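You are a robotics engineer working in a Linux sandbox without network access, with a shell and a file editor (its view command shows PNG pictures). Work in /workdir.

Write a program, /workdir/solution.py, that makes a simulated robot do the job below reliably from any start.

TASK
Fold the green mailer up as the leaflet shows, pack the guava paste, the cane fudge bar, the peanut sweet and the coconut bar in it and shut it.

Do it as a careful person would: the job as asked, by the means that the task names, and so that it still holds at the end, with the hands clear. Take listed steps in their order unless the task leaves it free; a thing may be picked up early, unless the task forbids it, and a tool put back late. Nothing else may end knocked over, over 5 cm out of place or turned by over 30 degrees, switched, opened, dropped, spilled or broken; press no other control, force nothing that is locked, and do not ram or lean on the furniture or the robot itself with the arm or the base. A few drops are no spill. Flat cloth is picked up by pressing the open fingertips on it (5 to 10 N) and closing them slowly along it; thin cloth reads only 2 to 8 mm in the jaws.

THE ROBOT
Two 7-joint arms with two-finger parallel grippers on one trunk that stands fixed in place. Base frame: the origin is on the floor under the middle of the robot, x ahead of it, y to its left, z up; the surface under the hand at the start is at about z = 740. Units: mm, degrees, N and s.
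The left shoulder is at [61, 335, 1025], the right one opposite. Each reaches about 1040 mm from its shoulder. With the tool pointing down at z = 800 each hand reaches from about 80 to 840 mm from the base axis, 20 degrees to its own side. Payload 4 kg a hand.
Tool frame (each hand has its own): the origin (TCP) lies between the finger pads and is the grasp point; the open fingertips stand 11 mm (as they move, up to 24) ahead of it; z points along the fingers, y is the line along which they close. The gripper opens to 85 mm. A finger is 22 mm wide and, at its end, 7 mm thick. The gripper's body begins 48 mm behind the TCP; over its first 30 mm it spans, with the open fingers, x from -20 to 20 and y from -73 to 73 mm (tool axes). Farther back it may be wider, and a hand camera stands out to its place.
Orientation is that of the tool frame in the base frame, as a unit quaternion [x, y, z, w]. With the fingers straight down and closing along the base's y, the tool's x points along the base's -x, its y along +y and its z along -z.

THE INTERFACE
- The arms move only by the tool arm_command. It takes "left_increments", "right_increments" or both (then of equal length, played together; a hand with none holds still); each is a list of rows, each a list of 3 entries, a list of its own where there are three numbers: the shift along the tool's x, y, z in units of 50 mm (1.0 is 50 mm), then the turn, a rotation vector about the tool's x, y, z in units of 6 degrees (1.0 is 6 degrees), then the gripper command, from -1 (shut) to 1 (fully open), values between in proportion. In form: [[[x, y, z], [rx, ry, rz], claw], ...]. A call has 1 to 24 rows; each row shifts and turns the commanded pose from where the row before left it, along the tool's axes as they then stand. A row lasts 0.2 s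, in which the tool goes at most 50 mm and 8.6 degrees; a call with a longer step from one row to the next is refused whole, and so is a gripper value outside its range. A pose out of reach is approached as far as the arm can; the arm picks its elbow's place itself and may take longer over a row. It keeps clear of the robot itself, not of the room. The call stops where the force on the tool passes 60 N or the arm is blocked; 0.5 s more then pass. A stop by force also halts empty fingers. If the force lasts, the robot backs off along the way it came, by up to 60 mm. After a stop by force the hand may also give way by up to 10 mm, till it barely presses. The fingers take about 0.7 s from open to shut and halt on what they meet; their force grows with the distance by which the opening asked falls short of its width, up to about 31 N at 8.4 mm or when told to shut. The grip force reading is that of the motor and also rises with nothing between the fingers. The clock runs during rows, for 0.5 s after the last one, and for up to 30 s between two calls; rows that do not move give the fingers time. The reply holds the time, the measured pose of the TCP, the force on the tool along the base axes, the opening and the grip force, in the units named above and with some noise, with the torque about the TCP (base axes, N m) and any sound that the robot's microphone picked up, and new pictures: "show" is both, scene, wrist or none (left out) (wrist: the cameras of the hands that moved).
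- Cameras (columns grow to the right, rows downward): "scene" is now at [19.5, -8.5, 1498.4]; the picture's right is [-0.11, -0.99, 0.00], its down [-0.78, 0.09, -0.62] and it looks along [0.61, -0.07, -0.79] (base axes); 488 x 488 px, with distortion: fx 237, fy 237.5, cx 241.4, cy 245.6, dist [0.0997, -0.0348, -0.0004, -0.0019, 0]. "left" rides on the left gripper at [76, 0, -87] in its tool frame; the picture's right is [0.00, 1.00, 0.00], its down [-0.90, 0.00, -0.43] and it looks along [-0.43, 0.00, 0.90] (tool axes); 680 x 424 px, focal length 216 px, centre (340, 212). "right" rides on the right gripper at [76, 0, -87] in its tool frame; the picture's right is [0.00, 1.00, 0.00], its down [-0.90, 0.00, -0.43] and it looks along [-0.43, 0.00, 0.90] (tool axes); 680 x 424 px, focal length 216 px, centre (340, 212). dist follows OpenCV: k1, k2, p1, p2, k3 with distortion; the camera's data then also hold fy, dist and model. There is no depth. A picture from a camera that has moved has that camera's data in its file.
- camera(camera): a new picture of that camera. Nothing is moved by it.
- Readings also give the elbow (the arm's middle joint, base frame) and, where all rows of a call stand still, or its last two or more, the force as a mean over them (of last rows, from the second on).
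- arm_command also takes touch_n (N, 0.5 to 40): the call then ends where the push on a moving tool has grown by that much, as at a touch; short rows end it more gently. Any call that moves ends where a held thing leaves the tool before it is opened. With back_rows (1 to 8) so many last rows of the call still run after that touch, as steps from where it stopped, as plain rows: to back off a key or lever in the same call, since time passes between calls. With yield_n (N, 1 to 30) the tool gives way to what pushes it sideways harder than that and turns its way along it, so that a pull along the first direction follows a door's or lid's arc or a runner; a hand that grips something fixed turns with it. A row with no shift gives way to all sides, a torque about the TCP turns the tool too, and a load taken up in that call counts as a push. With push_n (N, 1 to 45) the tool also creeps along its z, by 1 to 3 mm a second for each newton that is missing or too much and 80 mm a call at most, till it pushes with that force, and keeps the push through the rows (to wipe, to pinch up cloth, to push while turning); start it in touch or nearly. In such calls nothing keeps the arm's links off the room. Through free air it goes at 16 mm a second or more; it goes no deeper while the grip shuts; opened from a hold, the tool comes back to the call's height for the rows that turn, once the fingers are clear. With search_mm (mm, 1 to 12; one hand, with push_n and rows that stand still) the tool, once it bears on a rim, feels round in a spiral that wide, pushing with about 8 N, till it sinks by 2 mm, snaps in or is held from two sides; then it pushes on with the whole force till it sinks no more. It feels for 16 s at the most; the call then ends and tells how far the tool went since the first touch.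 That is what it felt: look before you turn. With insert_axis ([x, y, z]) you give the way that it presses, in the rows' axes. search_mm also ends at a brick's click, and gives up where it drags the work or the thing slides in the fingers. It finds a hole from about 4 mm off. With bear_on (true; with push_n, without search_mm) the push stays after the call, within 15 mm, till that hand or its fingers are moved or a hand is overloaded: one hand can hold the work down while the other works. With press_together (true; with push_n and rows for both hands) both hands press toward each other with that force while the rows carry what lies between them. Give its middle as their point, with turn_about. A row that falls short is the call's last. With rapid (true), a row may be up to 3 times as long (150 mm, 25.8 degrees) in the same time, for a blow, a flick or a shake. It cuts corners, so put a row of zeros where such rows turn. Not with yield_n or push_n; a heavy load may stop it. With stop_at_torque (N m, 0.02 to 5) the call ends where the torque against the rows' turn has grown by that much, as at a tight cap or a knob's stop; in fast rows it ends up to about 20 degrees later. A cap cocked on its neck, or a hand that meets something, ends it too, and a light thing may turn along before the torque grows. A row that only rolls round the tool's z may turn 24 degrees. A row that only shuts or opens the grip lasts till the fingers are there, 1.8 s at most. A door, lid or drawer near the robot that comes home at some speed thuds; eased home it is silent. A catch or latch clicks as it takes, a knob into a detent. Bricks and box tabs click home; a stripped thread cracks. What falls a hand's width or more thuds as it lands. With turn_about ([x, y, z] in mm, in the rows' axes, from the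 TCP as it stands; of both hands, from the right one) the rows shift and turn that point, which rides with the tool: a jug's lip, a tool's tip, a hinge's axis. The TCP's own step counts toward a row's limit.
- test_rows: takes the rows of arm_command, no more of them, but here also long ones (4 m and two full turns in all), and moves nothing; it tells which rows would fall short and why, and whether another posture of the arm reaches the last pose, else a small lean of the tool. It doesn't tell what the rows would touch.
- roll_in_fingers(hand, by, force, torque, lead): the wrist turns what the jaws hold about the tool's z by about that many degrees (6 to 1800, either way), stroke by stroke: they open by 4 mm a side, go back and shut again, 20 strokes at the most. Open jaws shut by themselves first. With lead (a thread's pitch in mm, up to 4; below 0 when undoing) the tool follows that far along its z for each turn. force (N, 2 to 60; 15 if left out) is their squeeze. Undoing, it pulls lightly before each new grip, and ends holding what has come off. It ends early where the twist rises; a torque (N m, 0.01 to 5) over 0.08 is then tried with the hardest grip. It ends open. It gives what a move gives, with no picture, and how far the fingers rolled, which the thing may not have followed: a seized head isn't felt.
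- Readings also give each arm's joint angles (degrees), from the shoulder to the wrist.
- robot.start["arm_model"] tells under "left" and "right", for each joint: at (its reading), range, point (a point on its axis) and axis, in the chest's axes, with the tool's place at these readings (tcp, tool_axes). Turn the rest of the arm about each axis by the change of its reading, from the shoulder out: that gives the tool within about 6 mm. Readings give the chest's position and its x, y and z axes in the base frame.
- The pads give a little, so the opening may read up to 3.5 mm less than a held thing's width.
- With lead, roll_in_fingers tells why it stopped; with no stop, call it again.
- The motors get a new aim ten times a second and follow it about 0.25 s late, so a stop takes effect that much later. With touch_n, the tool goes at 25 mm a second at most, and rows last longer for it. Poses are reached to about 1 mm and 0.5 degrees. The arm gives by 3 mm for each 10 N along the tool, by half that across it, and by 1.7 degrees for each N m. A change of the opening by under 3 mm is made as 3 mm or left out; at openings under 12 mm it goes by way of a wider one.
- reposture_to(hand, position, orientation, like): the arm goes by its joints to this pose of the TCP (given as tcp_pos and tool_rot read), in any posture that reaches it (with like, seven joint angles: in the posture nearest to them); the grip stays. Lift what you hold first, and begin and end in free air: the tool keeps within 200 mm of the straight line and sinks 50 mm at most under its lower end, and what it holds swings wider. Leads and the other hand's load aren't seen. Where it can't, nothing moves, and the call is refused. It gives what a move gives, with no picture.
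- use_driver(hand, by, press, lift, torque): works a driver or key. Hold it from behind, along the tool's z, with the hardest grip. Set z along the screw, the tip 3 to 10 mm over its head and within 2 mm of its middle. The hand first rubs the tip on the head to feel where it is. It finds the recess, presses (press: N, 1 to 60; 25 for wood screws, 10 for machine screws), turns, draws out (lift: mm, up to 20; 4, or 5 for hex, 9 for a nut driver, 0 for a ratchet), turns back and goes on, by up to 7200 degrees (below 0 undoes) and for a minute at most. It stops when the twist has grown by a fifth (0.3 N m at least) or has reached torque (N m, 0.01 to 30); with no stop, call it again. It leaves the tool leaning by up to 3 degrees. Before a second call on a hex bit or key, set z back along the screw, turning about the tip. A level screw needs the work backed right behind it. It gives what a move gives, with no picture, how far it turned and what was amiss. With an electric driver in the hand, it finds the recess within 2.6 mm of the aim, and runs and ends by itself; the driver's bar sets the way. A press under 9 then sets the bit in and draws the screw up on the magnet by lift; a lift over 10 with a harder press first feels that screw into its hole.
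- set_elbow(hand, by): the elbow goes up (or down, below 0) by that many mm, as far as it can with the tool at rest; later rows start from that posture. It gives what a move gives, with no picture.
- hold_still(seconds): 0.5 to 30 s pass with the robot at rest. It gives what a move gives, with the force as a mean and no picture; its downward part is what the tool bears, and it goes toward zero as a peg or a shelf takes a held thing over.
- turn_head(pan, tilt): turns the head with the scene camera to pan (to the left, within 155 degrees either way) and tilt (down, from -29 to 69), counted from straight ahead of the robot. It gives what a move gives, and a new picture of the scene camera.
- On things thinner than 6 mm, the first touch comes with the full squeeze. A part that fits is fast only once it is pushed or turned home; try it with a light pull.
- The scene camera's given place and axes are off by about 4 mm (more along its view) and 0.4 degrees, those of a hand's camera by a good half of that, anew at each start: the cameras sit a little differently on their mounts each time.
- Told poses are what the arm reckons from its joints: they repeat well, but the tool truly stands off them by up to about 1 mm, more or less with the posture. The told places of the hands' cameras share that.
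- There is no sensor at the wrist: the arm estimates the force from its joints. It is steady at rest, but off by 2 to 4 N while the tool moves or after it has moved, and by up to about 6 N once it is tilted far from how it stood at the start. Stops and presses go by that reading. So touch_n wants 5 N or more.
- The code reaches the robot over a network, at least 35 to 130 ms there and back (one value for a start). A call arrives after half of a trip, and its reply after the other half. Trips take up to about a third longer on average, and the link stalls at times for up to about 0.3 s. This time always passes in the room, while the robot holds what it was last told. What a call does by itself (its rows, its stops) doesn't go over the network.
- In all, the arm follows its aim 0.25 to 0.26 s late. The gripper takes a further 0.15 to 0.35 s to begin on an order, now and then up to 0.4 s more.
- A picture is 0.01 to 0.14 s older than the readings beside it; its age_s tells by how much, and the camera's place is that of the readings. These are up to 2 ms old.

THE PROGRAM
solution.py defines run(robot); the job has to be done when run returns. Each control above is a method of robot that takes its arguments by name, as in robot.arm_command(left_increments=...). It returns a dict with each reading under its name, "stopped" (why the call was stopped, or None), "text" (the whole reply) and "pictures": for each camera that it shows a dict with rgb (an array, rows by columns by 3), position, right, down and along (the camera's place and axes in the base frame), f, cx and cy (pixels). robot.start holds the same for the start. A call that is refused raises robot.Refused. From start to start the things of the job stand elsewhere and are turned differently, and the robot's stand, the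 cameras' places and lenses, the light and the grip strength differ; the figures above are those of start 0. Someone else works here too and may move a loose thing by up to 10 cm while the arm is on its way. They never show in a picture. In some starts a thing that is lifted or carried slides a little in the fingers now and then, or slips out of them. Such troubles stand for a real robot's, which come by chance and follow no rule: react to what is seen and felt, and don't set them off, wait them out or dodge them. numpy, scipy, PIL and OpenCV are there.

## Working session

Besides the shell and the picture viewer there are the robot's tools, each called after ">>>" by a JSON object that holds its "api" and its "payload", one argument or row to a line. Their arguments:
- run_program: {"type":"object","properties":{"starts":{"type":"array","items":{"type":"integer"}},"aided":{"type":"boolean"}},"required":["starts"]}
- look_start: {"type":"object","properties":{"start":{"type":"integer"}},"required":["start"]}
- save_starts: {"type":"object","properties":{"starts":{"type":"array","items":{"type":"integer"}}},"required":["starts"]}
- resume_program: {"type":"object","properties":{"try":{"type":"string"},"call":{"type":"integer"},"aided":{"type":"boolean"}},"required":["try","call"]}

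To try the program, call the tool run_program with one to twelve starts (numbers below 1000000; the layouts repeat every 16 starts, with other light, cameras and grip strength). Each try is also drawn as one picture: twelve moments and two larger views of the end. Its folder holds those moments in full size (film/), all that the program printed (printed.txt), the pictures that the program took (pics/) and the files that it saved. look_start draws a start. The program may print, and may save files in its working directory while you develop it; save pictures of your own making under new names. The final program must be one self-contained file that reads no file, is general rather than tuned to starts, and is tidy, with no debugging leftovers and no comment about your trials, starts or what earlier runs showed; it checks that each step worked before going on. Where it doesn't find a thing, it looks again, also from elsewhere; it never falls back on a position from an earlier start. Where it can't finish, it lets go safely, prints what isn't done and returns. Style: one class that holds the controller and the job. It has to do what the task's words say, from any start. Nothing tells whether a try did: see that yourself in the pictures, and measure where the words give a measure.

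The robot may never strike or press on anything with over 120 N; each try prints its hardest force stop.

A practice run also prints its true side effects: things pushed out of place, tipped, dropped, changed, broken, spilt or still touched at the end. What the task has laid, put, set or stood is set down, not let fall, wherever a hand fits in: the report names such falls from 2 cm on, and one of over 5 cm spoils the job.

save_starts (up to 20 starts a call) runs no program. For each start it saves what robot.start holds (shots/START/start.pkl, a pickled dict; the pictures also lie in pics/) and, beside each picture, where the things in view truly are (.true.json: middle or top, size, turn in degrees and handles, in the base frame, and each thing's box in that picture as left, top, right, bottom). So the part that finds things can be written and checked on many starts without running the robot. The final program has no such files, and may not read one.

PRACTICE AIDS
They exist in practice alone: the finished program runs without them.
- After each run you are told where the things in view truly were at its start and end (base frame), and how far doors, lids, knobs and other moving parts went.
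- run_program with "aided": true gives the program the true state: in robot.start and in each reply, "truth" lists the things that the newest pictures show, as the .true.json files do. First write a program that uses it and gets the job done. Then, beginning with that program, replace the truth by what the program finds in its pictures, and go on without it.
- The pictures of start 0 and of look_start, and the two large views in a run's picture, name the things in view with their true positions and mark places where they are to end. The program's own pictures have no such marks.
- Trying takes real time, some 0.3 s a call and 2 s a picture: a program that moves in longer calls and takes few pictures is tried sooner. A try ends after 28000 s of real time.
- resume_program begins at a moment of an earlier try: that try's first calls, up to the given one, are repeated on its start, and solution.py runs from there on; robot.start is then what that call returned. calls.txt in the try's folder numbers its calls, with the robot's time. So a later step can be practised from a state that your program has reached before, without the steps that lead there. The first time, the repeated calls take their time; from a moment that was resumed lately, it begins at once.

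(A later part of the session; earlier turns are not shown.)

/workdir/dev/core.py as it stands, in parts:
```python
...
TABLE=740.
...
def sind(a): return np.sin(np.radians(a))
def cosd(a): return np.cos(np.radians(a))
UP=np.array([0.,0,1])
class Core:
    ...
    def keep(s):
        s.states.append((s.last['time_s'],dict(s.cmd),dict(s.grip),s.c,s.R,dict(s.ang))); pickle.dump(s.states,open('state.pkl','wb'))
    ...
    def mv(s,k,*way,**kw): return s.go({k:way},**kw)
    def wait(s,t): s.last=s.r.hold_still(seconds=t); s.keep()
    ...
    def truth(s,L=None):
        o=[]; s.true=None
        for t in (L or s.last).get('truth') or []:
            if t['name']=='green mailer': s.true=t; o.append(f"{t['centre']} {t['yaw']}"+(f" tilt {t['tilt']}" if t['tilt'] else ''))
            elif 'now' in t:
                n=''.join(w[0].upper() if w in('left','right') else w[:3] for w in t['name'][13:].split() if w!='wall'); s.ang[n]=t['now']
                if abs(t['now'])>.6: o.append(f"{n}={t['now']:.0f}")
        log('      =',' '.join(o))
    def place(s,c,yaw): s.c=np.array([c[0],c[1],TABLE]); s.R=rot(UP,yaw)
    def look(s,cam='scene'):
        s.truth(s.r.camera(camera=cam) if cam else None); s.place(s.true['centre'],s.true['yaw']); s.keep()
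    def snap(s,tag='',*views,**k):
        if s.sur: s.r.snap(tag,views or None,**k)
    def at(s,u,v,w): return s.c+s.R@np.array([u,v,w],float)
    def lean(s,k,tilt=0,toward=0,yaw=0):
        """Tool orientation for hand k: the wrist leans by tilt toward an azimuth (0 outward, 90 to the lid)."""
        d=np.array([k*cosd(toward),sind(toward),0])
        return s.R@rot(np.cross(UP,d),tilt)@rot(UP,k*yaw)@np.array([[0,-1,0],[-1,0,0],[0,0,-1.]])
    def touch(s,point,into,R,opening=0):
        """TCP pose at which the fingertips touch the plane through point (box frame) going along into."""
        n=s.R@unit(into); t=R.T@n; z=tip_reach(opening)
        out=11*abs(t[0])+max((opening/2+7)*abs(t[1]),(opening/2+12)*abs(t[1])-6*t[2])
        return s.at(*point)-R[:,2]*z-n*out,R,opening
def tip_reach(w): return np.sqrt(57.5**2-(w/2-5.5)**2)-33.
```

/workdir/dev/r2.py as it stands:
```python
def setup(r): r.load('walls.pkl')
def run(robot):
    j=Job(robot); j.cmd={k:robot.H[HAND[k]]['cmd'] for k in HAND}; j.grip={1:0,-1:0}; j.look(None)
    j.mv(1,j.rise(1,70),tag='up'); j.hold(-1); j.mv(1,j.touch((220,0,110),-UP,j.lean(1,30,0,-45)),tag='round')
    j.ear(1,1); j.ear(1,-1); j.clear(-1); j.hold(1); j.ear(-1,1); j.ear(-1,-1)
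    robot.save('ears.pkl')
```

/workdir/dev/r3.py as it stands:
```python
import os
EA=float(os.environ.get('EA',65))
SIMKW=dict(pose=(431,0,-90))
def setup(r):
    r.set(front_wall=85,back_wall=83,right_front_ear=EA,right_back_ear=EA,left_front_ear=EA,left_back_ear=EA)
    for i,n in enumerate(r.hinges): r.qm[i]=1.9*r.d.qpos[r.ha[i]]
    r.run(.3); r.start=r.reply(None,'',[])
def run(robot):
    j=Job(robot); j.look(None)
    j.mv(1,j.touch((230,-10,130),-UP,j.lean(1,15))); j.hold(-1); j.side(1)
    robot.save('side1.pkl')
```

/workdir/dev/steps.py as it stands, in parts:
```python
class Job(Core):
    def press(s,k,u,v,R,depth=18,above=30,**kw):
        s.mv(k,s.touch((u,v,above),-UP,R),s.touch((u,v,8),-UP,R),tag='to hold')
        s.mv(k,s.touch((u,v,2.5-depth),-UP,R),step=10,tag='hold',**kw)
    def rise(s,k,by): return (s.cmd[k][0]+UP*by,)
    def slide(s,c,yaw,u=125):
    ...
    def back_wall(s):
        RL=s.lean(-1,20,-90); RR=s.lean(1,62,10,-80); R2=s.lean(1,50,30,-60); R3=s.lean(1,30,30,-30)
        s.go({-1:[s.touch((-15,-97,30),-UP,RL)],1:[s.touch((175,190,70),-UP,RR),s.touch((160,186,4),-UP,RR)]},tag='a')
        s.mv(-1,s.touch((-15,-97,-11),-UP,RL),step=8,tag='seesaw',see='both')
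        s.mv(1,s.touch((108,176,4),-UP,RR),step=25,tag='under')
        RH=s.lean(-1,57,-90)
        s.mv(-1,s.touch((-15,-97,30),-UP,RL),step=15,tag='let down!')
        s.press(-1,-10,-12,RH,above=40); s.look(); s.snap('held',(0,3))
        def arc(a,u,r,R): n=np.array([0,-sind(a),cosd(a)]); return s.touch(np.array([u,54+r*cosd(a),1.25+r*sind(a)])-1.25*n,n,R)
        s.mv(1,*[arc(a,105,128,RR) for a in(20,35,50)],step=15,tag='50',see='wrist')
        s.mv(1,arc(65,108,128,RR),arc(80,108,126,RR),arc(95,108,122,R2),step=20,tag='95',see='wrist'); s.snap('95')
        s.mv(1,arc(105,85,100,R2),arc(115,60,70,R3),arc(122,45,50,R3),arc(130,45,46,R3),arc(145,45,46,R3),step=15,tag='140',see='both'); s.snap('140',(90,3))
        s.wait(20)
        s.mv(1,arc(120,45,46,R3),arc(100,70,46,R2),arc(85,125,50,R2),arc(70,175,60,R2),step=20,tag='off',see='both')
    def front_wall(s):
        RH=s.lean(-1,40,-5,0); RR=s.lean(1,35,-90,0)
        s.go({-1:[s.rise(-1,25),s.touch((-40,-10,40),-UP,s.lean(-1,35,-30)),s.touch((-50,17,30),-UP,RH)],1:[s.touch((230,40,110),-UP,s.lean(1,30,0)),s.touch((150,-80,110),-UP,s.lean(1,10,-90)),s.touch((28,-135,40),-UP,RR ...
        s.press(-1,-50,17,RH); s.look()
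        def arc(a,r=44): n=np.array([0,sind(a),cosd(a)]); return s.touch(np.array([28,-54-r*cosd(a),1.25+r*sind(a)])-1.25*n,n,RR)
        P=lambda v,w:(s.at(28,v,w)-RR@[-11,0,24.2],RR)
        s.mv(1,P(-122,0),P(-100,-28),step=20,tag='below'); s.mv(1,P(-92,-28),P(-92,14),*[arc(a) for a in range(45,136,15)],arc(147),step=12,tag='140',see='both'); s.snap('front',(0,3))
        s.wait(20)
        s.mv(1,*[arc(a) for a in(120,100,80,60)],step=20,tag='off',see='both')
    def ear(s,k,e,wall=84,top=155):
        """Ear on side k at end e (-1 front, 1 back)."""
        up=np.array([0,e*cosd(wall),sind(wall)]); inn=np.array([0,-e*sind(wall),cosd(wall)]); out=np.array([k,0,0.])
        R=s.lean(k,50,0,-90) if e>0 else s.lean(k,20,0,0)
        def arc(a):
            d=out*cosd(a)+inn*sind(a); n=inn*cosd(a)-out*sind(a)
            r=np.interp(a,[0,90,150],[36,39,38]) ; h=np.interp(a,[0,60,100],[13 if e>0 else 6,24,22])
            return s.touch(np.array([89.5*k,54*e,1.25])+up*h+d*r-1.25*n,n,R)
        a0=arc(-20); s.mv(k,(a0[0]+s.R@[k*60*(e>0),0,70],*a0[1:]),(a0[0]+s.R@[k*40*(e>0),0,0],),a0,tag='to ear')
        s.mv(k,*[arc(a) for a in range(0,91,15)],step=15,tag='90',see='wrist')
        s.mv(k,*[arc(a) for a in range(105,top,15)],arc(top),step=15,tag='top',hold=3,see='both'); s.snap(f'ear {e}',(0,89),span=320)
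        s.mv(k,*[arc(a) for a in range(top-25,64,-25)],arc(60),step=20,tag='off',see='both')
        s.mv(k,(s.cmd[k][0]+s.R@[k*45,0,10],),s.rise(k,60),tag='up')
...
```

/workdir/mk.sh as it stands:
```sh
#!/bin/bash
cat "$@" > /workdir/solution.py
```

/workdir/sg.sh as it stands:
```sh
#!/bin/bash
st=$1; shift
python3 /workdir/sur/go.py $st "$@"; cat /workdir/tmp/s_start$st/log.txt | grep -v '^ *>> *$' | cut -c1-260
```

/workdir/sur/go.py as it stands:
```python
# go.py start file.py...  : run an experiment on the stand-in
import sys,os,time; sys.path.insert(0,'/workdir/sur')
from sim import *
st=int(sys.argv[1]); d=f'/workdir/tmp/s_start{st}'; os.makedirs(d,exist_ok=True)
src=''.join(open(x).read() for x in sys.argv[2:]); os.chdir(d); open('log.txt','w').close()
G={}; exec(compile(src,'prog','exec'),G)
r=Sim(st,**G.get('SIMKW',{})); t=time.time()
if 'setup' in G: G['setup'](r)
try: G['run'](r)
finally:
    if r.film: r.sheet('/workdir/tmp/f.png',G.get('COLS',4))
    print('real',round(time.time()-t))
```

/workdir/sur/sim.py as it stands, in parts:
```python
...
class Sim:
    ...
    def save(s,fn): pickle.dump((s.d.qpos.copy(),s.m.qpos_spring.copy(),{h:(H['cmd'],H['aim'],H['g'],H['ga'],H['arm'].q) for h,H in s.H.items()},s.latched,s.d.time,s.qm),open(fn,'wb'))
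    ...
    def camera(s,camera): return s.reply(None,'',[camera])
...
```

View /workdir/tmp/f.png

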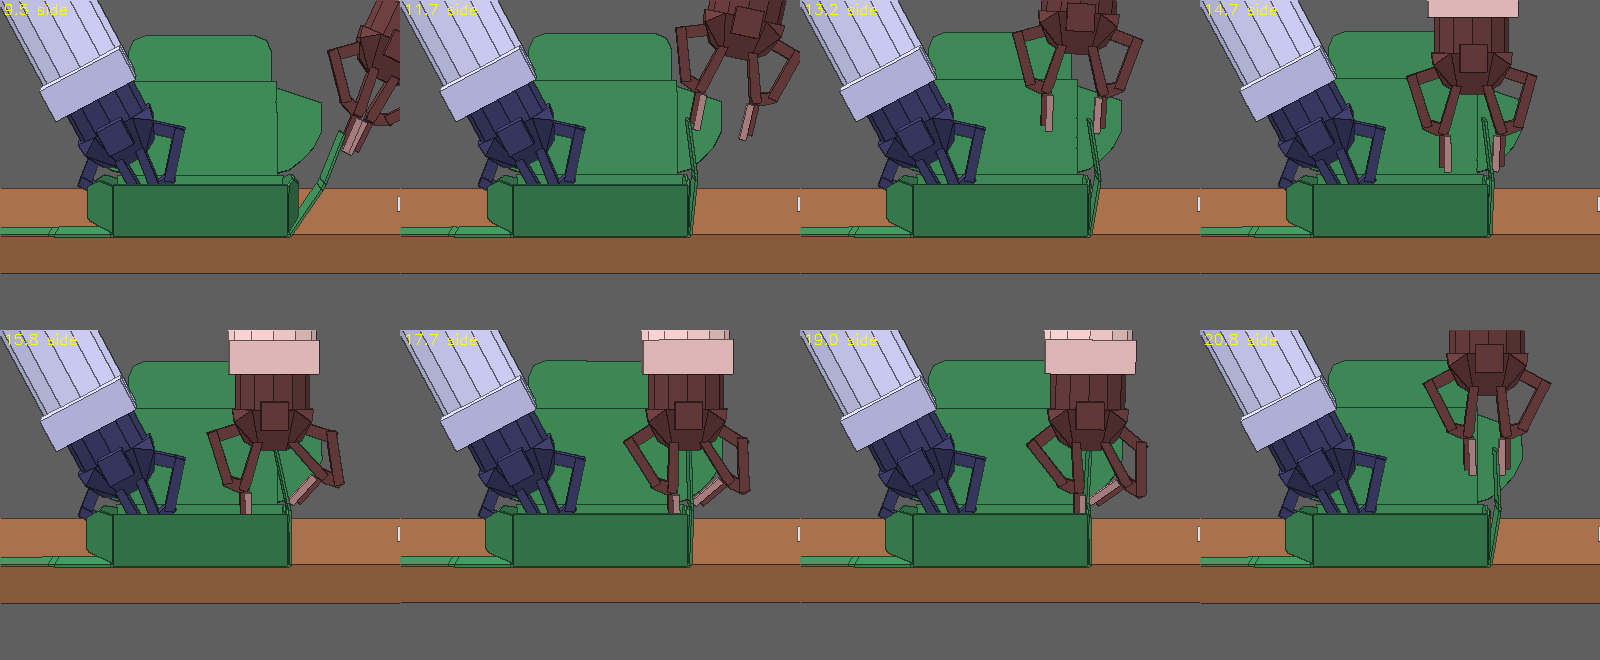

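```bash
cd /workdir; python3 - <<'EOF'
s=open('dev/steps.py').read()
i=s.index('    def ear(')
s=s[:i]+'''    def ear(s,k,e,wall=84,top=150):
        """Ear on side k at end e (-1 front, 1 back)."""
        up=np.array([0,e*cosd(wall),sind(wall)]); inn=np.array([0,-e*sind(wall),cosd(wall)]); out=np.array([k,0,0.])
        def arc(a):
            d=out*cosd(a)+inn*sind(a); n=inn*cosd(a)-out*sind(a); I=lambda *y:np.interp(a,[0,60,100,150],y)
            R=s.lean(k,I(50,45,35,28),I(12,0,-20,-45)) if e>0 else s.lean(k,I(25,25,25,22),I(-60,-25,0,20))
            return s.touch(np.array([89.5*k,54*e,1.25])+up*I(15,21,22,20)+d*I(36,36,37,36)-1.25*n,n,R)
        a0=arc(-22); s.mv(k,(a0[0]+s.R@[k*70*(e>0),0,75],*a0[1:]),(a0[0]+s.R@[k*45*(e>0),0,8],),a0,tag='to ear')
        s.mv(k,*[arc(a) for a in range(0,91,15)],step=15,tag='90',see='wrist')
        s.mv(k,*[arc(a) for a in range(105,top,15)],arc(top),step=15,tag='top',hold=5,see='both'); s.snap(f'ear {e}',(0,89),span=320)
        s.mv(k,*[arc(a) for a in range(top-25,64,-25)],arc(60),step=20,tag='off',see='both')
        s.mv(k,(s.cmd[k][0]+s.R@[k*45,0,10],),s.rise(k,60),tag='up')
    def hold(s,k,u=32,v=0):
        s.mv(k,s.rise(k,max(0,TABLE+(40 if abs((s.R.T@(s.cmd[k][0]-s.c))[0])<80 else 110)-s.cmd[k][0][2])),tag='up')
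        R=s.lean(k,18,-20,0); s.press(k,u*k,v,R,above=70,depth=15); s.look()
    def clear(s,k):
        s.mv(k,(s.cmd[k][0]-s.cmd[k][1][:,2]*110,),s.touch((200*k,-10,130),-UP,s.lean(k,15)),tag='clear')
    def side(s,k,v=-12):
        R0=s.lean(k,40)
        P=lambda u,w:(s.at(u*k,-45,w)-R0[:,2]*24.2,R0,0)
        s.mv(k,P(245,70),P(235,10),P(205,-28),step=30,tag='below')
        def tip(u,h,lean,w,off,v=v):
            R=s.lean(k,lean); inward=R[:,1]*np.sign(-k*(s.R.T@R[:,1])[0])
            return s.at(u*k,v,h)-R[:,2]*tip_reach(w)-inward*(w/2+off),R,w
        arc=lambda a,lean,w,v=v:tip(93+102*cosd(a)+1.25*sind(a),1.25+102*sind(a)-1.25*cosd(a),lean,w,9,v)
        s.mv(k,P(200,-28),P(200,15),arc(20,40,0,-38),arc(35,40,0,-28),arc(50,35,0,-20),arc(65,28,0),arc(80,22,0),step=15,tag='80',see='wrist'); s.snap('side',(0,3))
        W=48
        s.mv(k,arc(85,18,W),hold=2,step=12,tag='open',see='wrist'); s.snap('side',(0,3))
        over=lambda a,r,lean:tip(92-r*sind(a),59+r*cosd(a),lean,W,7)
        s.mv(k,over(0,44,18),over(20,44,18),over(40,44,16),over(60,44,14),step=10,tag='o60',see='wrist'); s.snap('side',(0,3))
        s.mv(k,over(80,45,12),tip(49,52,10,W,0),tip(52,40,8,W,0),step=10,tag='o110',see='wrist'); s.snap('side',(0,3))
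        s.mv(k,tip(58,32,5,40,0),tip(68,24,2,29,0),step=5,hold=1,tag='o150',see='wrist'); s.snap('side',(0,3))
        s.mv(k,tip(80,18,0,18,0),step=5,tag='close',hold=2,see='wrist'); s.snap('side',(0,3))
        s.mv(k,tip(89.5,16,0,0,0),hold=5,tag='squeeze',see='both'); s.snap('side',(0,3))
        s.mv(k,(None,None,25),hold=3,tag='release',see='both'); s.snap('side',(0,3))
'''
open('dev/steps.py','w').write(s)
EOF
sed -i 's/pose=(431,0,-90)/pose=(427,0,-90)/' dev/r3.py
cat > flt.sh <<'EOF'
#!/bin/bash
# drop routine lines
sed -E 's/ (R|L) e=-?[01],-?[01],-?[01] F=-?[01],-?[01],-?[01]//g; s/base\/[lr].pad [0-9.]+;? ?//; s/left /L/g; s/right /R/g; s/ wall//g; s/[^:;]* 0\.[0-9](;|$)//g; s/^ +//' | grep -vE '^\[[^]]*\] [0-9.]+( w=[0-9.]+)?$|contacts: *$' | { [ "$1" = n ] && cat || grep -v 'near:'; }
EOF
EA=72 ./sg.sh 10 dev/core.py dev/steps.py dev/r3.py | ./flt.sh n | head -50
```

```text
real 4
= [427.0, 0.0, 741.2] -90.0 fro=85 bac=82 Rfroear=72 Rbacear=72 Lfroear=72 Lbacear=72
[hold] 4.9 L e=-2,0,13 F=-4,0,22
>> near: l.acoupler/Lfront ear 3
= [427.0, -0.2, 741.2] -90.0 tilt 0.1 fro=85 bac=82 Rfroear=72 Rbacear=72 Lfroear=72 Lbacear=72
>> near: l.acoupler/Lfront ear 0; r.blink/table 5
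>> contacts: r.back/Rinner 2.4;
>> near: l.acoupler/Lfront ear 0; r.afollower/Rinner 4; r.blink/table 6
= [427.1, -0.5, 741.1] -89.9 tilt 0.1 fro=81 bac=78 Rfroear=85 Rbacear=85 Rout=75 Rtop=6 Rinn=5 Lfroear=72 Lbacear=72
>> contacts: r.back/Rinner 1.3
>> near: l.acoupler/Lfront ear 3
= [427.1, -0.5, 741.1] -89.9 tilt 0.1 fro=82 bac=78 Rfroear=87 Rbacear=86 Rout=80 Rtop=6 Rinn=5 Lfroear=72 Lbacear=72
[o60] 13.3 R e=1,-0,1 F=2,-0,1 w=51.8
>> contacts: Rfront ear/Router 2.2; Rback ear/Router 1.6; r.back/Rinner 2.8; r.pad/Rinner 3.5
>> near: l.acoupler/Lfront ear 0
= [427.1, -0.3, 741.1] -89.9 tilt 0.1 fro=83 bac=79 Rfroear=90 Rbacear=90 Rout=91 Rtop=32 Rinn=12 Lfroear=72 Lbacear=72
[o110] 14.8 R e=0,-0,2 F=0,-0,3 w=57.7
>> contacts: Rfront ear/Router 1.3; Rback ear/Router 1.2; r.back/Rinner 2.9; r.pad/Rinner 3.0
>> WARN hands 3mm apart l.bdriver/r.afollower
>> near: l.acoupler/Lfront ear 3
= [427.1, -0.3, 741.1] -89.9 tilt 0.1 fro=83 bac=79 Rfroear=88 Rbacear=87 Rout=85 Rtop=75 Rinn=10 Lfroear=72 Lbacear=72
[o150] 16.1 R e=0,-0,4 F=0,-0,6 w=44.2
>> contacts: r.pad/Rinner 5.5; r.pad/Router 7.9; r.back/Rinner 1.1; Rback ear/Rwall top 3.2; Rback ear/Rinner
>> WARN hands 0mm apart l.bcoupler/r.afollower
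>> near: l.acoupler/Lfront ear 3
= [427.0, -0.3, 741.1] -89.9 tilt 0.1 fro=83 bac=80 Rfroear=88 Rbacear=88 Rout=86 Rtop=91 Rinn=11 Lfroear=72 Lbacear=72
[close] 17.2 R e=-1,0,7 F=-2,-0,12 w=36.8
>> contacts: Rback ear/Router 3.6; Rback ear/Rwall top 8.6; Rback ear/Rinner 9.4; r.pad/Router 13.0; r.pad/Rinner 12.2
>> near: l.acoupler/Lfront ear 0
= [427.1, -0.4, 741.1] -89.9 tilt 0.1 fro=83 bac=82 Rfroear=88 Rbacear=88 Rout=86 Rtop=96 Rinn=16 Lfroear=72 Lbacear=72
[squeeze] 18.7 R e=2,-0,10 F=5,-0,17 w=29.2
>> contacts: Rfront ear/Rinner 1.1; Rback ear/Router 2.3; Rback ear/Rwall top 6.5; Rback ear/Rinner 9.1; r.pad/Router 39.1; r.pad/R
>> near: l.acoupler/Lfront ear 0
= [427.1, 0.0, 741.1] -90.0 tilt 0.2 fro=85 bac=84 Rfroear=89 Rbacear=89 Rout=89 Rtop=105 Rinn=26 Lfroear=72 Lbacear=72
[release] 19.8 R e=-0,-0,6 F=-1,-0,10 w=41.1
>> contacts: Rfront ear/Router 2.3; Rfront ear/Rwall top 1.3; Rback ear/Router 2.5; Rback ear/Rwall top 2.7; r.pad/Router 38.9; r.pad/Rinner 46.4
>> near: l.acoupler/Lfront ear 3
= [427.1, 0.0, 741.1] -90.0 tilt 0.1 fro=85 bac=85 Rfroear=89 Rbacear=89 Rout=90 Rtop=99 Rinn=28 Lfroear=72 Lbacear=72
```

View /workdir/tmp/f.png

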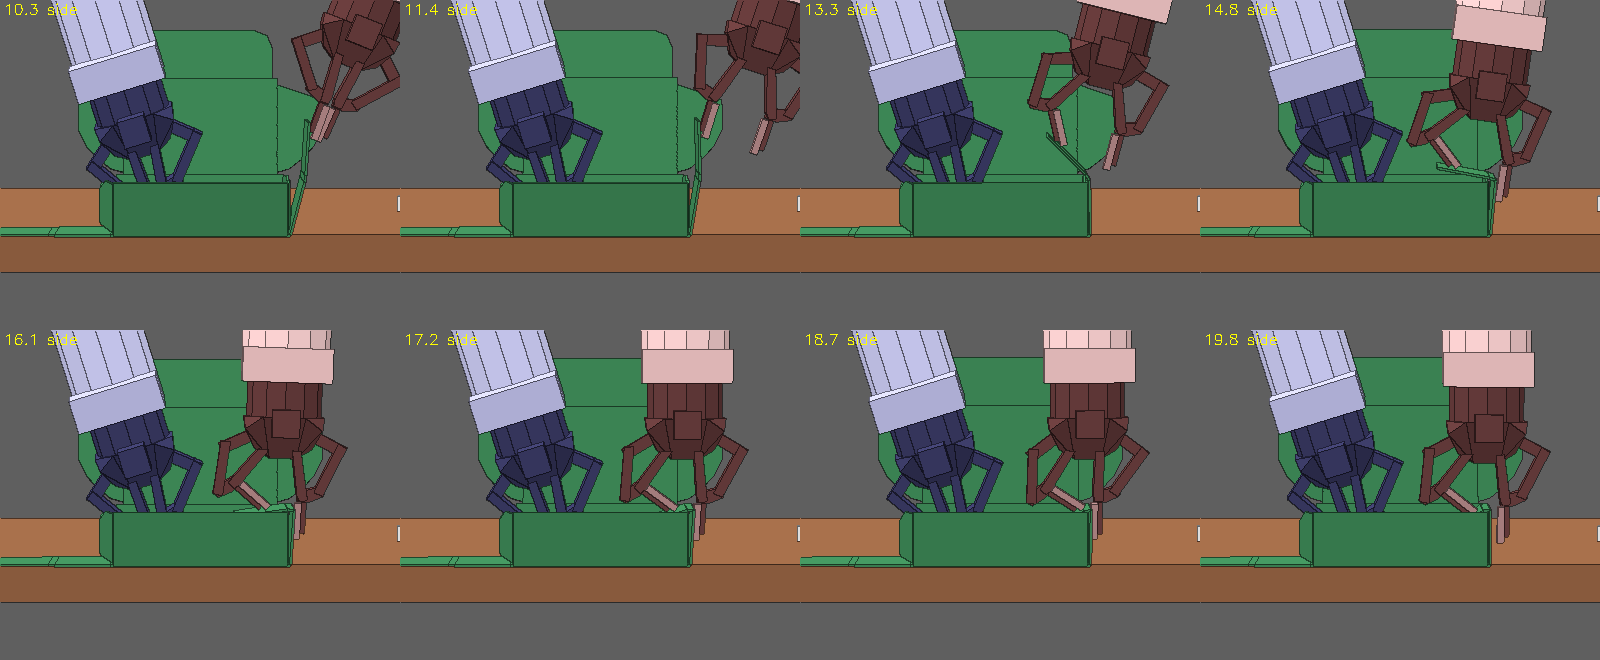

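```bash
cd /workdir; ls runs/00[2-8]*/ | head -60 | tr '\n' ' '; echo; grep -l "held thing" runs/*/*.txt; for f in $(grep -l "held thing" runs/*/log.txt runs/*/printed.txt 2>/dev/null | head -2); do grep -B12 -A3 "held thing" $f | cut -c1-200 | head -40; done
```

```text
runs/002_start1/: calls.txt film film.png pics printed.txt solution.py  runs/003_start10/: calls.txt film film.png pics printed.txt solution.py  runs/004_start10/: calls.txt film film.png pics printed.txt solution.py  runs/005_start10/: calls.txt film film.png pics printed.txt solution.py  runs/005_start9/: calls.txt film film.png pics printed.txt solution.py  runs/006_start10/: calls.txt film film.png log.txt pics printed.txt solution.py  runs/006_start26/: calls.txt film film.png log.txt pics printed.txt solution.py  runs/006_start42/: calls.txt 
runs/007_start26/log.txt
[a] t=2.2 real=6  | l p=[589.8, -43.7, 770.9] e=[0.8, 0.3, -0.1] a=[0.2, 0.0, 0.2] F=[-0.1, -0.5, -0.8] w=85.0 | r p=[450.5, -250.1, 899.9] e=[0.5, -0.1, -0.1] a=[0.1, -0.0, -0.1] F=[0.7, -0.4, 2.4] w
[down] t=3.5 real=12  | l p=[589.6, -44.6, 753.2] e=[0.6, -0.6, 12.2] a=[0.0, -0.3, 0.2] F=[-5.2, 3.2, 18.0] w=85.4
[turn20] t=5.3 real=22  | l p=[592.9, -44.3, 751.3] e=[3.9, -0.3, 10.3] a=[0.1, -0.3, -0.9] F=[0.6, 3.4, 14.4] w=88.1
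      truth: BASE [570.0, -45.0, 741.0] -87.0 tilt 0
[turn-23] t=6.4 real=30  | l p=[590.6, -46.9, 750.9] e=[1.6, -2.9, 9.9] a=[-0.6, -0.3, 0.6] F=[-1.3, -1.0, 13.6] w=87.8
      truth: BASE [571.0, -45.0, 741.0] -87.0 tilt 0
[slow40] t=8.6 real=47  | l p=[555.9, -44.9, 751.0] e=[6.9, -0.9, 10.0] a=[-0.3, -0.8, 0.2] F=[5.4, -1.0, 13.7] w=88.1
      truth: BASE [536.0, -43.0, 741.0] -88.0 tilt 0
[fast] t=9.7 real=56  | l p=[491.9, -45.6, 750.6] e=[6.9, -1.6, 9.6] a=[-0.5, -0.7, 0.2] F=[5.4, -0.1, 12.9] w=88.1
      truth: BASE [478.0, -47.0, 741.0] -87.0 tilt 0
[up] t=10.7 real=61 stopped in row 1 (left hand): the held thing left the tool; the commanded pose is now the measured one | l p=[484.5, -44.3, 780.2] e=[-0.5, -0.3, -0.8] a=[-0.1, 0.0, 0.0] F=[-0.2, 
    >> stopped in row 1 (left hand): the held thing left the tool; the commanded pose is now the measured one
      truth: BASE [476.0, -46.0, 741.0] -87.0 tilt 0
[a] t=14.3 real=76  | l p=[506.5, -46.0, 786.9] e=[1.0, 0.5, 0.4] a=[0.0, 0.1, 0.4] F=[-1.6, -0.2, -2.3] w=0.0 | r p=[328.8, -53.3, 813.4] e=[0.5, -0.2, -0.1] a=[0.2, -0.1, 0.1] F=[-0.9, -0.3, 0.9] w=
[down] t=16.4 real=88  | l p=[505.9, -46.9, 768.6] e=[0.4, -0.4, 12.1] a=[-0.1, -0.1, 0.3] F=[-5.3, 4.1, 19.4] w=0.0 | r p=[353.5, -51.3, 725.5] e=[0.2, 0.5, -0.0] a=[0.1, -0.1, 0.0] F=[-1.3, -2.1, 3.
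```

```bash
cd /workdir; python3 - <<'EOF'
s=open('dev/steps.py').read()
i=s.index("        arc=lambda a,lean,w,v=v")
s=s[:i]+'''        arc=lambda a,r,lean,w,v=v:tip(93+r*cosd(a)+1.25*sind(a),1.25+r*sind(a)-1.25*cosd(a),lean,w,7,v)
        s.mv(k,P(200,-28),P(200,15),arc(20,102,40,0,-38),arc(35,102,40,0,-28),arc(50,104,40,0,-20),arc(65,107,45,0),arc(80,109,48,0),arc(90,109,50,0),step=15,tag='90',see='wrist'); s.snap('side',(0,3))
        W=48
        s.mv(k,arc(90,109,50,W),hold=2,step=9,tag='open',see='wrist'); s.snap('side',(0,3))
        over=lambda a,r,lean,w=W:tip(93-r*sind(a),59+r*cosd(a),lean,w,7)
        s.mv(k,over(15,49,46),over(30,47,39),over(45,45,31),over(60,43,22),step=10,tag='o60',see='wrist'); s.snap('side',(0,3))
        s.mv(k,over(75,42,14),tip(56,59,8,W,0),tip(56,48,4,W,0),step=10,tag='o110',see='wrist'); s.snap('side',(0,3))
        s.mv(k,tip(60,38,0,40,0),tip(69,28,0,29,0),step=5,hold=1,tag='o150',see='wrist'); s.snap('side',(0,3))
        s.mv(k,tip(80,18,0,18,0),step=5,tag='close',hold=2,see='wrist'); s.snap('side',(0,3))
        s.mv(k,tip(89.5,16,0,0,0),hold=5,tag='squeeze',see='both'); s.snap('side',(0,3))
        s.mv(k,(None,None,25),hold=3,tag='release',see='both'); s.snap('side',(0,3))
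'''
open('dev/steps.py','w').write(s)
EOF
EA=72 ./sg.sh 10 dev/core.py dev/steps.py dev/r3.py | ./flt.sh | sed 's/Lfroear.*//' | tail -n +4| head -50
```

```text
= [427.0, -0.2, 741.2] -90.0 tilt 0.1 fro=85 bac=82 Rfroear=72 Rbacear=72 
>> contacts: r.back/Rinner 2.2; r.pad/Rinner 1.3
= [427.1, -0.5, 741.1] -89.9 tilt 0.1 fro=82 bac=78 Rfroear=88 Rbacear=87 Rout=84 Rtop=6 Rinn=5 
>> contacts: r.pad/Rinner 1.3
= [427.1, -0.5, 741.1] -89.9 tilt 0.1 fro=83 bac=79 Rfroear=88 Rbacear=87 Rout=85 Rtop=6 Rinn=5 
[o60] 13.5 R e=0,-0,2 F=0,-0,3 w=47.5
>> contacts: Rfront ear/Router 1.1; Rback ear/Router 1.1; r.pad/Rinner 3.6
= [427.0, -0.5, 741.1] -89.9 tilt 0.1 fro=83 bac=80 Rfroear=88 Rbacear=88 Rout=89 Rtop=52 Rinn=10 
[o110] 14.4 R e=-1,0,2 F=-2,0,4 w=48.0
>> contacts: Rback ear/Router 1.5; r.pad/Rinner 4.6; Rback ear/Rwall top 13.7
= [427.0, -0.5, 741.1] -89.9 tilt 0.1 fro=83 bac=80 Rfroear=88 Rbacear=88 Rout=89 Rtop=92 Rinn=13 
[o150] 15.7 R e=-0,0,3 F=-1,0,4 w=28.3
>> contacts: Rback ear/Router 3.8; Rback ear/Rwall top 7.9; r.pad/Rinner 5.9; Rback ear/Rinner 4.2; r.pad/Router 7.8; Rfront ear/Ri
= [427.0, -0.6, 741.1] -89.9 tilt 0.1 fro=83 bac=82 Rfroear=88 Rbacear=88 Rout=88 Rtop=96 Rinn=53 
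[close] 17.0 R e=-1,0,1 F=-3,0,2 w=17.1
>> contacts: Rfront ear/Rinner 1.3; Rback ear/Rwall top 1.2; Rback ear/Rinner 1.4; r.pad/Rinner 4.5; r.pad/Ro
= [427.0, -0.7, 741.1] -89.9 tilt 0.1 fro=84 bac=83 Rfroear=88 Rbacear=88 Rout=88 Rtop=96 Rinn=75 
[squeeze] 18.5 R e=1,-0,2 F=2,-0,4 w=8.2
>> contacts: Rfront ear/Router 1.2; Rfront ear/Rinner 6.9; Rback ear/Router 1.4; Rback ear/Rinner 7.7; r.pad/Rinner 30.8; r.pad/Router 33.9
>> WARN click right
= [427.0, -0.5, 741.1] -89.9 tilt 0.1 fro=84 bac=83 Rfroear=89 Rbacear=89 Rout=90 Rtop=95 Rinn=87 
>> contacts: Rfront ear/Router 1.0; Rfront ear/Rinner 5.8; Rback ear/Router 1.1; Rback ear/Rinner 6.5; r.pad/Router 32.3; r.pad/Rinner 29.8
= [427.0, -0.5, 741.1] -89.9 tilt 0.1 fro=84 bac=83 Rfroear=88 Rbacear=88 Rout=89 Rtop=90 Rinn=90 
```

```bash
cd /workdir; ./sg.sh 10 dev/core.py dev/steps.py dev/r2.py | ./flt.sh n | head -64
```

```text
real 8
= [455.7, 0.1, 741.2] -89.0 fro=86 bac=81
>> contacts: base/l.back 7.1; 
>> near: l.plug/Llid wing -0
>> contacts: base/l.back 1.7; 
>> near: l.plug/Llid wing 1
[hold] 80.4 L e=-2,0,13 F=-5,0,22
= [455.7, 0.0, 741.2] -89.0 fro=86 bac=83
>> contacts: r.pad/Rback ear 3.0; Rback ear/Router 2.2; r.back/Rback ear 2.7
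>> near: l.plug/lid 0; l.plug/Llid wing 0; r.acoupler/Rlid wing 4
= [455.4, -0.4, 741.2] -89.1 fro=86 bac=92 Rbacear=88
[top] 88.8 R e=1,-0,0 F=2,-1,1
>> contacts: r.back/Rback ear 4.2; base/Rback ear 1.8; r.pad/Rback ear 2.1
>> near: l.plug/lid 4; l.plug/Llid wing 0
= [455.4, -0.3, 741.2] -89.1 fro=86 bac=81 Rbacear=146
>> contacts: r.pad/Rback ear 1.4;
= [455.5, -0.3, 741.2] -89.1 fro=86 bac=83 Rbacear=77
>> WARN Rj4 limit
>> contacts: r.pad/Rfront ear 3.7; Rfront ear/Router 2.9; r.back/Rfront ear 4.0
>> WARN Rj4 limit
= [456.7, -0.1, 741.2] -88.3 fro=92 bac=83 Rfroear=87 Rbacear=76
>> contacts: r.back/Rfront ear 3.4; r.pad/Rfront ear 1.9
= [456.5, 0.0, 741.2] -88.3 fro=80 bac=83 Rfroear=148 Rbacear=76
>> contacts: r.pad/Rfront ear 1.4;
= [456.5, 0.0, 741.2] -88.3 fro=85 bac=83 Rfroear=78 Rbacear=76
[hold] 103.7 R e=2,0,13 F=5,0,22
>> near: r.bcoupler/Rfront ear 0
= [456.4, 0.3, 741.2] -88.3 fro=86 bac=83 Rfroear=76 Rbacear=76
>> near: r.bcoupler/Rfront ear -0
>> contacts: l.pad/Lback ear 2.3; l.back/Lback ear 2.4; Lback ear/Louter 1.9
>> near: r.bcoupler/Rfront ear -0; r.plug/lid 0; l.bcoupler/Llid wing 5
= [456.2, 0.7, 741.2] -88.3 fro=86 bac=92 Rfroear=77 Rbacear=77 Lbacear=88
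[top] 109.8 L e=-1,-0,0 F=-2,-1,1
>> contacts: l.back/Lback ear 2.8; l.pad/Lback ear 2.0
>> near: r.plug/lid 6; r.bcoupler/Rfront ear -0
= [456.3, 0.6, 741.2] -88.3 fro=86 bac=81 Rfroear=77 Rbacear=76 Lbacear=146
>> contacts: l.pad/Lback ear 1.4;
>> near: r.bcoupler/Rfront ear -0
= [456.3, 0.6, 741.2] -88.3 fro=86 bac=83 Rfroear=77 Rbacear=76 Lbacear=77
>> near: r.bcoupler/Rfront ear -0
>> WARN Lj4 limit
>> near: r.bcoupler/Rfront ear -0
>> contacts: l.pad/Lfront ear 2.4; l.back/Lfront ear 2.2
>> WARN Lj4 limit
>> near: r.bcoupler/Rfront ear -0
= [456.4, 0.6, 741.2] -88.4 fro=92 bac=83 Rfroear=76 Rbacear=76 Lfroear=88 Lbacear=76
>> contacts: l.back/Lfront ear 3.9; base/Lfront ear 1.3; l.pad/Lfront ear 1.7
>> near: r.bcoupler/Rfront ear -0
= [456.4, 0.5, 741.2] -88.3 fro=80 bac=83 Rfroear=77 Rbacear=76 Lfroear=146 Lbacear=76
>> contacts: l.pad/Lfront ear 1.4;
>> near: r.bcoupler/Rfront ear 0
= [456.4, 0.5, 741.2] -88.3 fro=86 bac=83 Rfroear=77 Rbacear=76 Lfroear=77 Lbacear=76
>> near: r.bcoupler/Rfront ear -0
```

```bash
cd /workdir; python3 - <<'EOF'
s=open('dev/steps.py').read()
s=s.replace("s.lean(k,I(25,25,25,22),I(-60,-25,0,20))","s.lean(k,I(17,23,25,22),I(-70,-25,0,20))")
s=s.replace("R=s.lean(k,18,-20,0); s.press","R=s.lean(k,19,-32,0); s.press")
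s=s.replace("up*I(15,21,22,20)","up*I(13,22,25,22)")
s=s.replace("        s.mv(k,(None,None,25),hold=3,tag='release',see='both'); s.snap('side',(0,3))\n","")
open('dev/steps.py','w').write(s)
s=open('dev/core.py').read()
s=s.replace("s.truth(s.r.camera(camera=cam) if cam else None); s.place(s.true['centre'],s.true['yaw']); s.keep()",
"""s.truth(s.r.camera(camera=cam) if cam else None)
        for c in('left','right'):
            if not s.true: s.truth(s.r.camera(camera=c))
        s.place(s.true['centre'],s.true['yaw']); s.keep()""")
open('dev/core.py','w').write(s)
EOF
cat > dev/r4.py <<'EOF'
def run(robot):
    j=Job(robot); j.look(None)
    j.slide((457,0),-90); j.back_wall(); j.front_wall()
    j.mv(1,j.rise(1,70),tag='up'); j.hold(-1); j.mv(1,j.touch((220,0,110),-UP,j.lean(1,30,0)),tag='round')
    j.ear(1,1); j.ear(1,-1); j.clear(-1); j.hold(1); j.ear(-1,1); j.ear(-1,-1)
    j.clear(1); j.slide((425,0),-90,165); j.mv(1,j.touch((230,-10,130),-UP,j.lean(1,15))); j.hold(-1); j.side(1)
    j.mv(1,(None,None,25),hold=3,tag='release',see='both'); j.mv(1,j.rise(1,70),tag='up',see='both')
    if j.sur: robot.save('side1.pkl')
EOF
./sg.sh 10 dev/core.py dev/steps.py dev/r4.py | ./flt.sh | grep -E 'WARN|^=|stop' | awk '/WARN/{print;next}{l=$0}END{print l}'; ./mk.sh dev/core.py dev/steps.py dev/r4.py
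```

```text
>> WARN Lj5 limit
>> WARN Lj5 limit
>> WARN Lj5 limit
= [429.3, 5.4, 741.2] -97.9 fro=86 bac=82 lid=-14 Rbacear=76 Rtop=25 Lbacear=74
```

```bash
cd /workdir; cat tmp/s_start10/log.txt | ./flt.sh | cut -c1-200 | grep -v '^=' | awk '/j5/{c++} c>=3' | grep -nE 'contacts|F=' | sed -n 1,40p
```

```text
2:>> contacts: base/l.back 8.7; 
3:[140] 55.6 R e=-0,-2,1 F=-0,-5,2
4:>> contacts: base/l.back 7.2; front/r.back 4.3; front/r.pad 5.4; Lfront ear/Louter 4.1; base/Rfront ear 7.1; base/Lfront ear 7.1; Rfront ear/Router 4.1
5:>> contacts: base/Rfront ear 4.6; base/Lfront ear 4.6; base/l.back 7.1; front/r.pad 3.7; Rfront ear/Router 2.8; Lfront ear/Louter 2.8
6:>> contacts: base/l.back 7.1; 
7:>> contacts: base/l.back 1.7; 
8:[hold] 80.5 L e=-2,0,13 F=-5,0,22
9:>> contacts: r.pad/Rback ear 2.5; r.back/Rback ear 1.6
10:>> contacts: r.back/Rback ear 3.7; base/Rback ear 1.3; r.pad/Rback ear 2.1; base/l.back 4.8
11:>> contacts: base/l.back 3.3; r.pad/Rback ear 1.3;
12:>> contacts: base/l.back 3.3; 
13:>> contacts: base/l.back 3.2; 
14:[90] 94.1 R e=1,-1,0 F=3,-2,1
15:>> contacts: base/l.back 5.2; r.pad/Rfront ear 4.1; Rfront ear/Router 1.3; front/l.coupler 1.0
16:>> contacts: base/l.back 3.3; front/l.coupler 2.8; r.pad/Rfront ear 5.0; front/r.pad 6.6; front/r.back 4.6
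17:>> contacts: base/l.back 2.9; front/r.back 1.6
18:>> contacts: base/l.back 2.9; 
19:[to hold] 101.9 R e=0,-1,13 F=1,-2,22
20:>> contacts: front/r.follower 29.5; front/r.link 3.7
21:[hold] 102.8 R e=1,-3,32 F=3,-7,54 a=2
22:>> contacts: front/r.link 42.1; front/r.follower 23.2
23:>> contacts: front/r.link 49.6; front/r.follower 12.6; front/r.coupler 1.7; r.coupler/Rfront ear 1.1
24:>> contacts: l.pad/Lback ear 2.5; l.back/Lback ear 1.6
25:[top] 108.9 L e=-1,-0,0 F=-2,-1,1
26:>> contacts: l.back/Lback ear 2.7; l.pad/Lback ear 2.1
27:>> contacts: r.coupler/Rfront ear 1.1; l.pad/Lback ear 1.4; front/r.follower 3.0;
28:>> contacts: front/r.coupler 1.1; front/r.follower 1.9
29:[to ear] 113.4 L e=-1,-1,2 F=-2,-1,4
30:>> contacts: front/r.coupler 1.3; front/r.follower 1.7; l.pad/Lfront ear 25.1; base/r.back 6.0; base/r.follower 4.2;
31:[90] 115.3 L e=-3,-0,3 F=-7,-1,6
32:>> contacts: base/r.back 5.3; l.pad/Lfront ear 12.9; front/r.pad 2.1
33:[top] 117.4 L e=-0,0,1 F=-0,0,2
34:>> contacts: base/r.back 4.1; front/r.pad 5.9; l.pad/Lfront ear 10.9; base/r.follower 4.9
35:>> contacts: base/r.follower 1.1; base/r.back 2.8; front/r.pad 6.0; l.pad/Lfront ear 2.0; front/r.back 1.6
36:>> contacts: front/r.pad 4.6
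37:[over] 122.2 R e=-0,-0,5 F=-0,-0,9 w=27.7
38:>> contacts: r.back/Rlid wing 1.5; r.link/Rlid wing 57.6; r.follower/Rlid wing 3.6; r.pad/Rback ear 57.4; r.back/Rback ear 16.1
39:[press] 123.1 R e=-3,-1,34 F=-8,-2,58 w=28.5 L e=-0,-0,6 F=0,0,10
40:>> contacts: r.link/Rlid wing 1.8; r.back/Rback ear 53.1; r.pad/Rback ear 10.0; l.pad/table 17.3
41:[slide] 125.0 R e=1,5,24 F=2,13,41 w=29.8 L e=-2,-2,6 F=-4,-6,10
```

```bash
cd /workdir; sed -i "s/front_wall=85,back_wall=83/front_wall=WA,back_wall=WA-2/; s/^EA=.*/EA=float(os.environ.get('EA',65)); WA=float(os.environ.get('WA',85))/" dev/r3.py; for a in "72 75" "66 70" "74 100"; do set -- $a; echo "== $a"; WA=$1 EA=$2 ./sg.sh 10 dev/core.py dev/steps.py dev/r3.py | ./flt.sh | sed 's/Lfroear.*//; s/^= \[[^]]*\] [-0-9.]* tilt [0-9.]*//' | grep -E 'fro=|WARN|F=' | tail -n +4| head -16; done
```

```text
== 72 75
 fro=70 bac=66 Rfroear=86 Rbacear=86 Rout=84 Rtop=6 Rinn=5 
 fro=71 bac=66 Rfroear=87 Rbacear=86 Rout=85 Rtop=6 Rinn=5 
[o60] 13.7 R e=0,-0,2 F=0,-0,3 w=47.4
= [426.7, 0.7, 741.2] -89.9 fro=71 bac=66 Rfroear=89 Rbacear=90 Rout=89 Rtop=50 Rinn=11 
[o110] 14.6 R e=0,-0,1 F=0,-0,2 w=57.2
>> WARN hands 9mm apart l.bdriver/r.acoupler
= [426.5, 1.2, 741.2] -89.8 fro=72 bac=66 Rfroear=86 Rbacear=85 Rout=82 Rtop=63 Rinn=18 
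[o150] 15.9 R e=0,-0,4 F=0,-0,6 w=44.1
>> WARN hands 0mm apart l.bcoupler/r.acoupler
 fro=72 bac=66 Rfroear=87 Rbacear=87 Rout=85 Rtop=75 Rinn=24 
[close] 17.2 R e=-1,-0,5 F=-3,-0,9 w=36.5
>> WARN hands 0mm apart l.bcoupler/r.acoupler
 fro=72 bac=66 Rfroear=87 Rbacear=87 Rout=86 Rtop=70 Rinn=62 
[squeeze] 18.7 R e=0,-0,7 F=1,-0,12 w=31.0
 fro=72 bac=66 Rfroear=88 Rbacear=87 Rout=87 Rtop=63 Rinn=95 
== 66 70
 fro=64 bac=59 Rfroear=86 Rbacear=85 Rout=84 Rtop=6 Rinn=5 
 fro=64 bac=59 Rfroear=86 Rbacear=85 Rout=84 Rtop=6 Rinn=6 
[o60] 13.7 R e=0,-0,2 F=1,-1,3 w=47.4
= [426.5, 1.4, 741.2] -89.8 fro=64 bac=60 Rfroear=91 Rbacear=91 Rout=90 Rtop=48 Rinn=11 
[o110] 14.6 R e=0,-0,1 F=0,-0,2 w=57.5
>> WARN hands 7mm apart l.bdriver/r.acoupler
= [426.4, 1.5, 741.2] -89.8 fro=65 bac=61 Rfroear=85 Rbacear=85 Rout=83 Rtop=61 Rinn=18 
[o150] 15.9 R e=0,-0,4 F=1,-0,7 w=44.1
>> WARN hands 0mm apart l.bdriver/r.acoupler
 fro=65 bac=61 Rfroear=86 Rbacear=86 Rout=84 Rtop=74 Rinn=24 
[close] 17.2 R e=-1,-0,6 F=-3,-0,9 w=36.6
 fro=64 bac=61 Rfroear=86 Rbacear=86 Rout=86 Rtop=69 Rinn=63 
[squeeze] 18.7 R e=0,-0,7 F=1,-0,12 w=30.9
 fro=64 bac=61 Rfroear=87 Rbacear=87 Rout=87 Rtop=63 Rinn=95 
== 74 100
 fro=81 bac=69 Rfroear=100 Rbacear=100 Rout=85 Rtop=6 Rinn=5 
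 fro=81 bac=69 Rfroear=100 Rbacear=100 Rout=85 Rtop=6 Rinn=5 
[o60] 13.7 R e=0,0,3 F=0,-0,5 w=47.6
 fro=77 bac=70 Rfroear=122 Rbacear=112 Rout=99 Rtop=31 Rinn=12 
[o110] 14.6 R e=0,-0,1 F=0,-0,2 w=57.3
>> WARN hands 10mm apart l.bdriver/r.afollower
 fro=77 bac=69 Rfroear=102 Rbacear=102 Rout=90 Rtop=59 Rinn=12 
[o150] 15.9 R e=-0,-0,4 F=-1,0,6 w=44.0
>> WARN hands 4mm apart l.bdriver/r.acoupler
 fro=77 bac=70 Rfroear=100 Rbacear=98 Rout=87 Rtop=77 Rinn=18 
[close] 17.2 R e=-1,-0,11 F=-2,-0,19 w=36.7
 fro=77 bac=70 Rfroear=100 Rbacear=97 Rout=88 Rtop=75 Rinn=28 
[squeeze] 18.7 R e=2,-0,12 F=5,-0,21 w=29.6
 fro=76 bac=70 Rfroear=92 Rbacear=91 Rout=89 Rtop=62 Rinn=87 
```

```bash
cd /workdir; python3 - <<'EOF'
s=open('dev/steps.py').read()
s=s.replace("s.lean(k,I(17,23,25,22),I(-70,-25,0,20))","s.lean(k,I(21,25,25,22),I(-70,-25,0,20))")
s=s.replace("arc(147),step=12,tag='140',see='both'); s.snap('front',(0,3))\n        s.wait(20)","arc(141),step=12,tag='140',see='both'); s.snap('front',(0,3))\n        s.wait(11)")
s=s.replace("s.wait(20)","s.wait(14)")
s=s.replace("wall=84","wall=82").replace("up*I(13,22,25,22)","up*I(12,20,24,22)").replace("d*I(36,36,37,36)","d*I(38,38,38,36)")
open('dev/steps.py','w').write(s)
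EOF
./sg.sh 10 dev/core.py dev/steps.py dev/r4.py | ./flt.sh | cut -c1-200 > tmp/o.txt; grep -E 'WARN|stop' tmp/o.txt | sort | uniq -c; grep -E '^=' tmp/o.txt | sed -n '13,$p' | sed 's/ 741.[0-9]//; s/ear//g' | awk 'NR%2==0'
```

```text
      1 >> WARN Lj4 limit
      3 >> WARN Lj5 limit
= [455.2, 0.1,] -89.0 fro=80 bac=82
= [454.8, 2.7,] -88.4 fro=80 bac=76 Rbac=141
= [466.9, 11.7,] -73.1 fro=99 bac=82 Rfro=3 Rbac=76
= [469.1, 13.4,] -69.9 fro=80 bac=82 Rbac=76
= [467.5, 13.6,] -69.9 tilt 0.1 fro=71 bac=88 Rbac=76 Lbac=89
= [467.6, 13.5,] -70.0 tilt 0.1 fro=71 bac=81 Rbac=76 Lbac=78
= [467.8, 13.4,] -70.2 tilt 0.1 fro=71 bac=82 Rbac=76 Lfro=141 Lbac=77
= [420.4, 0.5,] -91.3 fro=80 bac=82 Rbac=76 Rtop=-1 Rinn=1 Lfro=73 Lbac=77 Linn=1
= [423.3, -0.4,] -90.4 tilt 0.1 fro=80 bac=82 Rbac=76 Lfro=73 Lbac=77
= [423.4, -0.8,] -90.3 tilt 0.1 fro=80 bac=82 Rbac=76 Rtop=25 Lfro=73 Lbac=77
= [423.4, -0.8,] -90.3 tilt 0.1 fro=80 bac=82 Rbac=76 Rtop=25 Lfro=73 Lbac=77
= [423.4, -0.9,] -90.3 tilt 0.1 fro=80 bac=82 Rbac=76 Rtop=25 Lfro=73 Lbac=77
= [423.4, -0.9,] -90.3 tilt 0.1 fro=80 bac=82 Rbac=76 Rtop=25 Lfro=73 Lbac=77
```

```bash
cd /workdir; awk '/Rbacear=141/{c++} c' tmp/o.txt | sed -n 1,16p; echo; awk '/\[below\]/{c++} c>=2' tmp/o.txt | head -8;  grep -n -B3 -A8 'Rtop=-1' tmp/o.txt | head -40
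```

```text
= [454.8, 2.7, 741.2] -88.4 fro=80 bac=76 Rbacear=141
>> contacts: base/l.back 3.3; r.pad/Rback ear 1.3;
= [454.7, 2.7, 741.2] -88.4 fro=80 bac=81 Rbacear=77
>> contacts: base/l.back 3.3; 
>> contacts: base/l.back 3.2; 
[90] 78.9 R e=1,-1,0 F=2,-1,0
>> contacts: base/l.back 3.8; r.pad/Rfront ear 2.8;
= [466.9, 11.7, 741.2] -73.1 fro=99 bac=82 Rfroear=3 Rbacear=76
>> contacts: base/l.back 3.0; r.pad/Rfront ear 3.2; front/l.coupler 2.0; front/r.pad 5.8; front/r.back 4.5
= [468.5, 13.4, 741.2] -70.5 fro=98 bac=82 Rbacear=76
>> contacts: base/l.back 3.0; front/r.back 2.2
= [469.1, 13.4, 741.2] -69.9 fro=80 bac=82 Rbacear=76
>> contacts: base/l.back 3.0; 
>> contacts: front/r.coupler 1.6
[hold] 87.6 R e=2,0,13 F=5,1,22
= [468.3, 13.1, 741.2] -70.3 tilt 0.1 fro=71 bac=82 Rbacear=76

77->> contacts: r.pad/Rinner 17.5; l.pad/Linner 17.6
78-[slide] 110.0 R e=-2,2,8 F=-4,6,14 L e=0,-1,8 F=1,-2,14
79->> contacts: r.pad/Rinner 21.0; l.pad/Linner 17.2; r.pad/Rwall top 12.3; l.pad/Lwall top 9.6
80:= [420.4, 0.5, 741.3] -91.3 fro=80 bac=82 Rbacear=76 Rtop=-1 Rinn=1 Lfroear=73 Lbacear=77 Linn=1
81-[slide] 110.5 R e=-2,-2,8 F=-4,-5,14 L e=1,-1,8 F=2,-2,14
82->> contacts: r.pad/Rwall top 9.3; r.pad/Rinner 6.9; l.pad/Lwall top 8.9; l.pad/Linner 6.0
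83:= [423.3, -0.2, 741.3] -90.4 fro=80 bac=82 Rbacear=76 Rtop=-1 Rinn=1 Lfroear=73 Lbacear=77 Ltop=-1 Linn=1
84->> contacts: r.pad/Rwall top 2.5; r.pad/Rinner 2.5; l.pad/Lwall top 2.5; l.pad/Linner 2.6
85-[hold] 115.2 L e=-2,0,13 F=-5,0,22
86-= [423.3, -0.4, 741.2] -90.4 tilt 0.1 fro=80 bac=82 Rbacear=76 Lfroear=73 Lbacear=77
87->> contacts: r.back/Rinner 3.2; Rfront ear/Router 6.5; r.pad/Rinner 2.5
88-= [423.4, -0.7, 741.2] -90.3 tilt 0.1 fro=80 bac=82 Rbacear=76 Rtop=25 Lfroear=73 Lbacear=77
89-= [423.4, -0.8, 741.2] -90.3 tilt 0.1 fro=80 bac=82 Rbacear=76 Rtop=25 Lfroear=73 Lbacear=77
90-= [423.4, -0.8, 741.2] -90.3 tilt 0.1 fro=80 bac=82 Rbacear=76 Rtop=25 Lfroear=73 Lbacear=77
91-= [423.4, -0.8, 741.2] -90.3 tilt 0.1 fro=80 bac=82 Rbacear=76 Rtop=25 Lfroear=73 Lbacear=77
```

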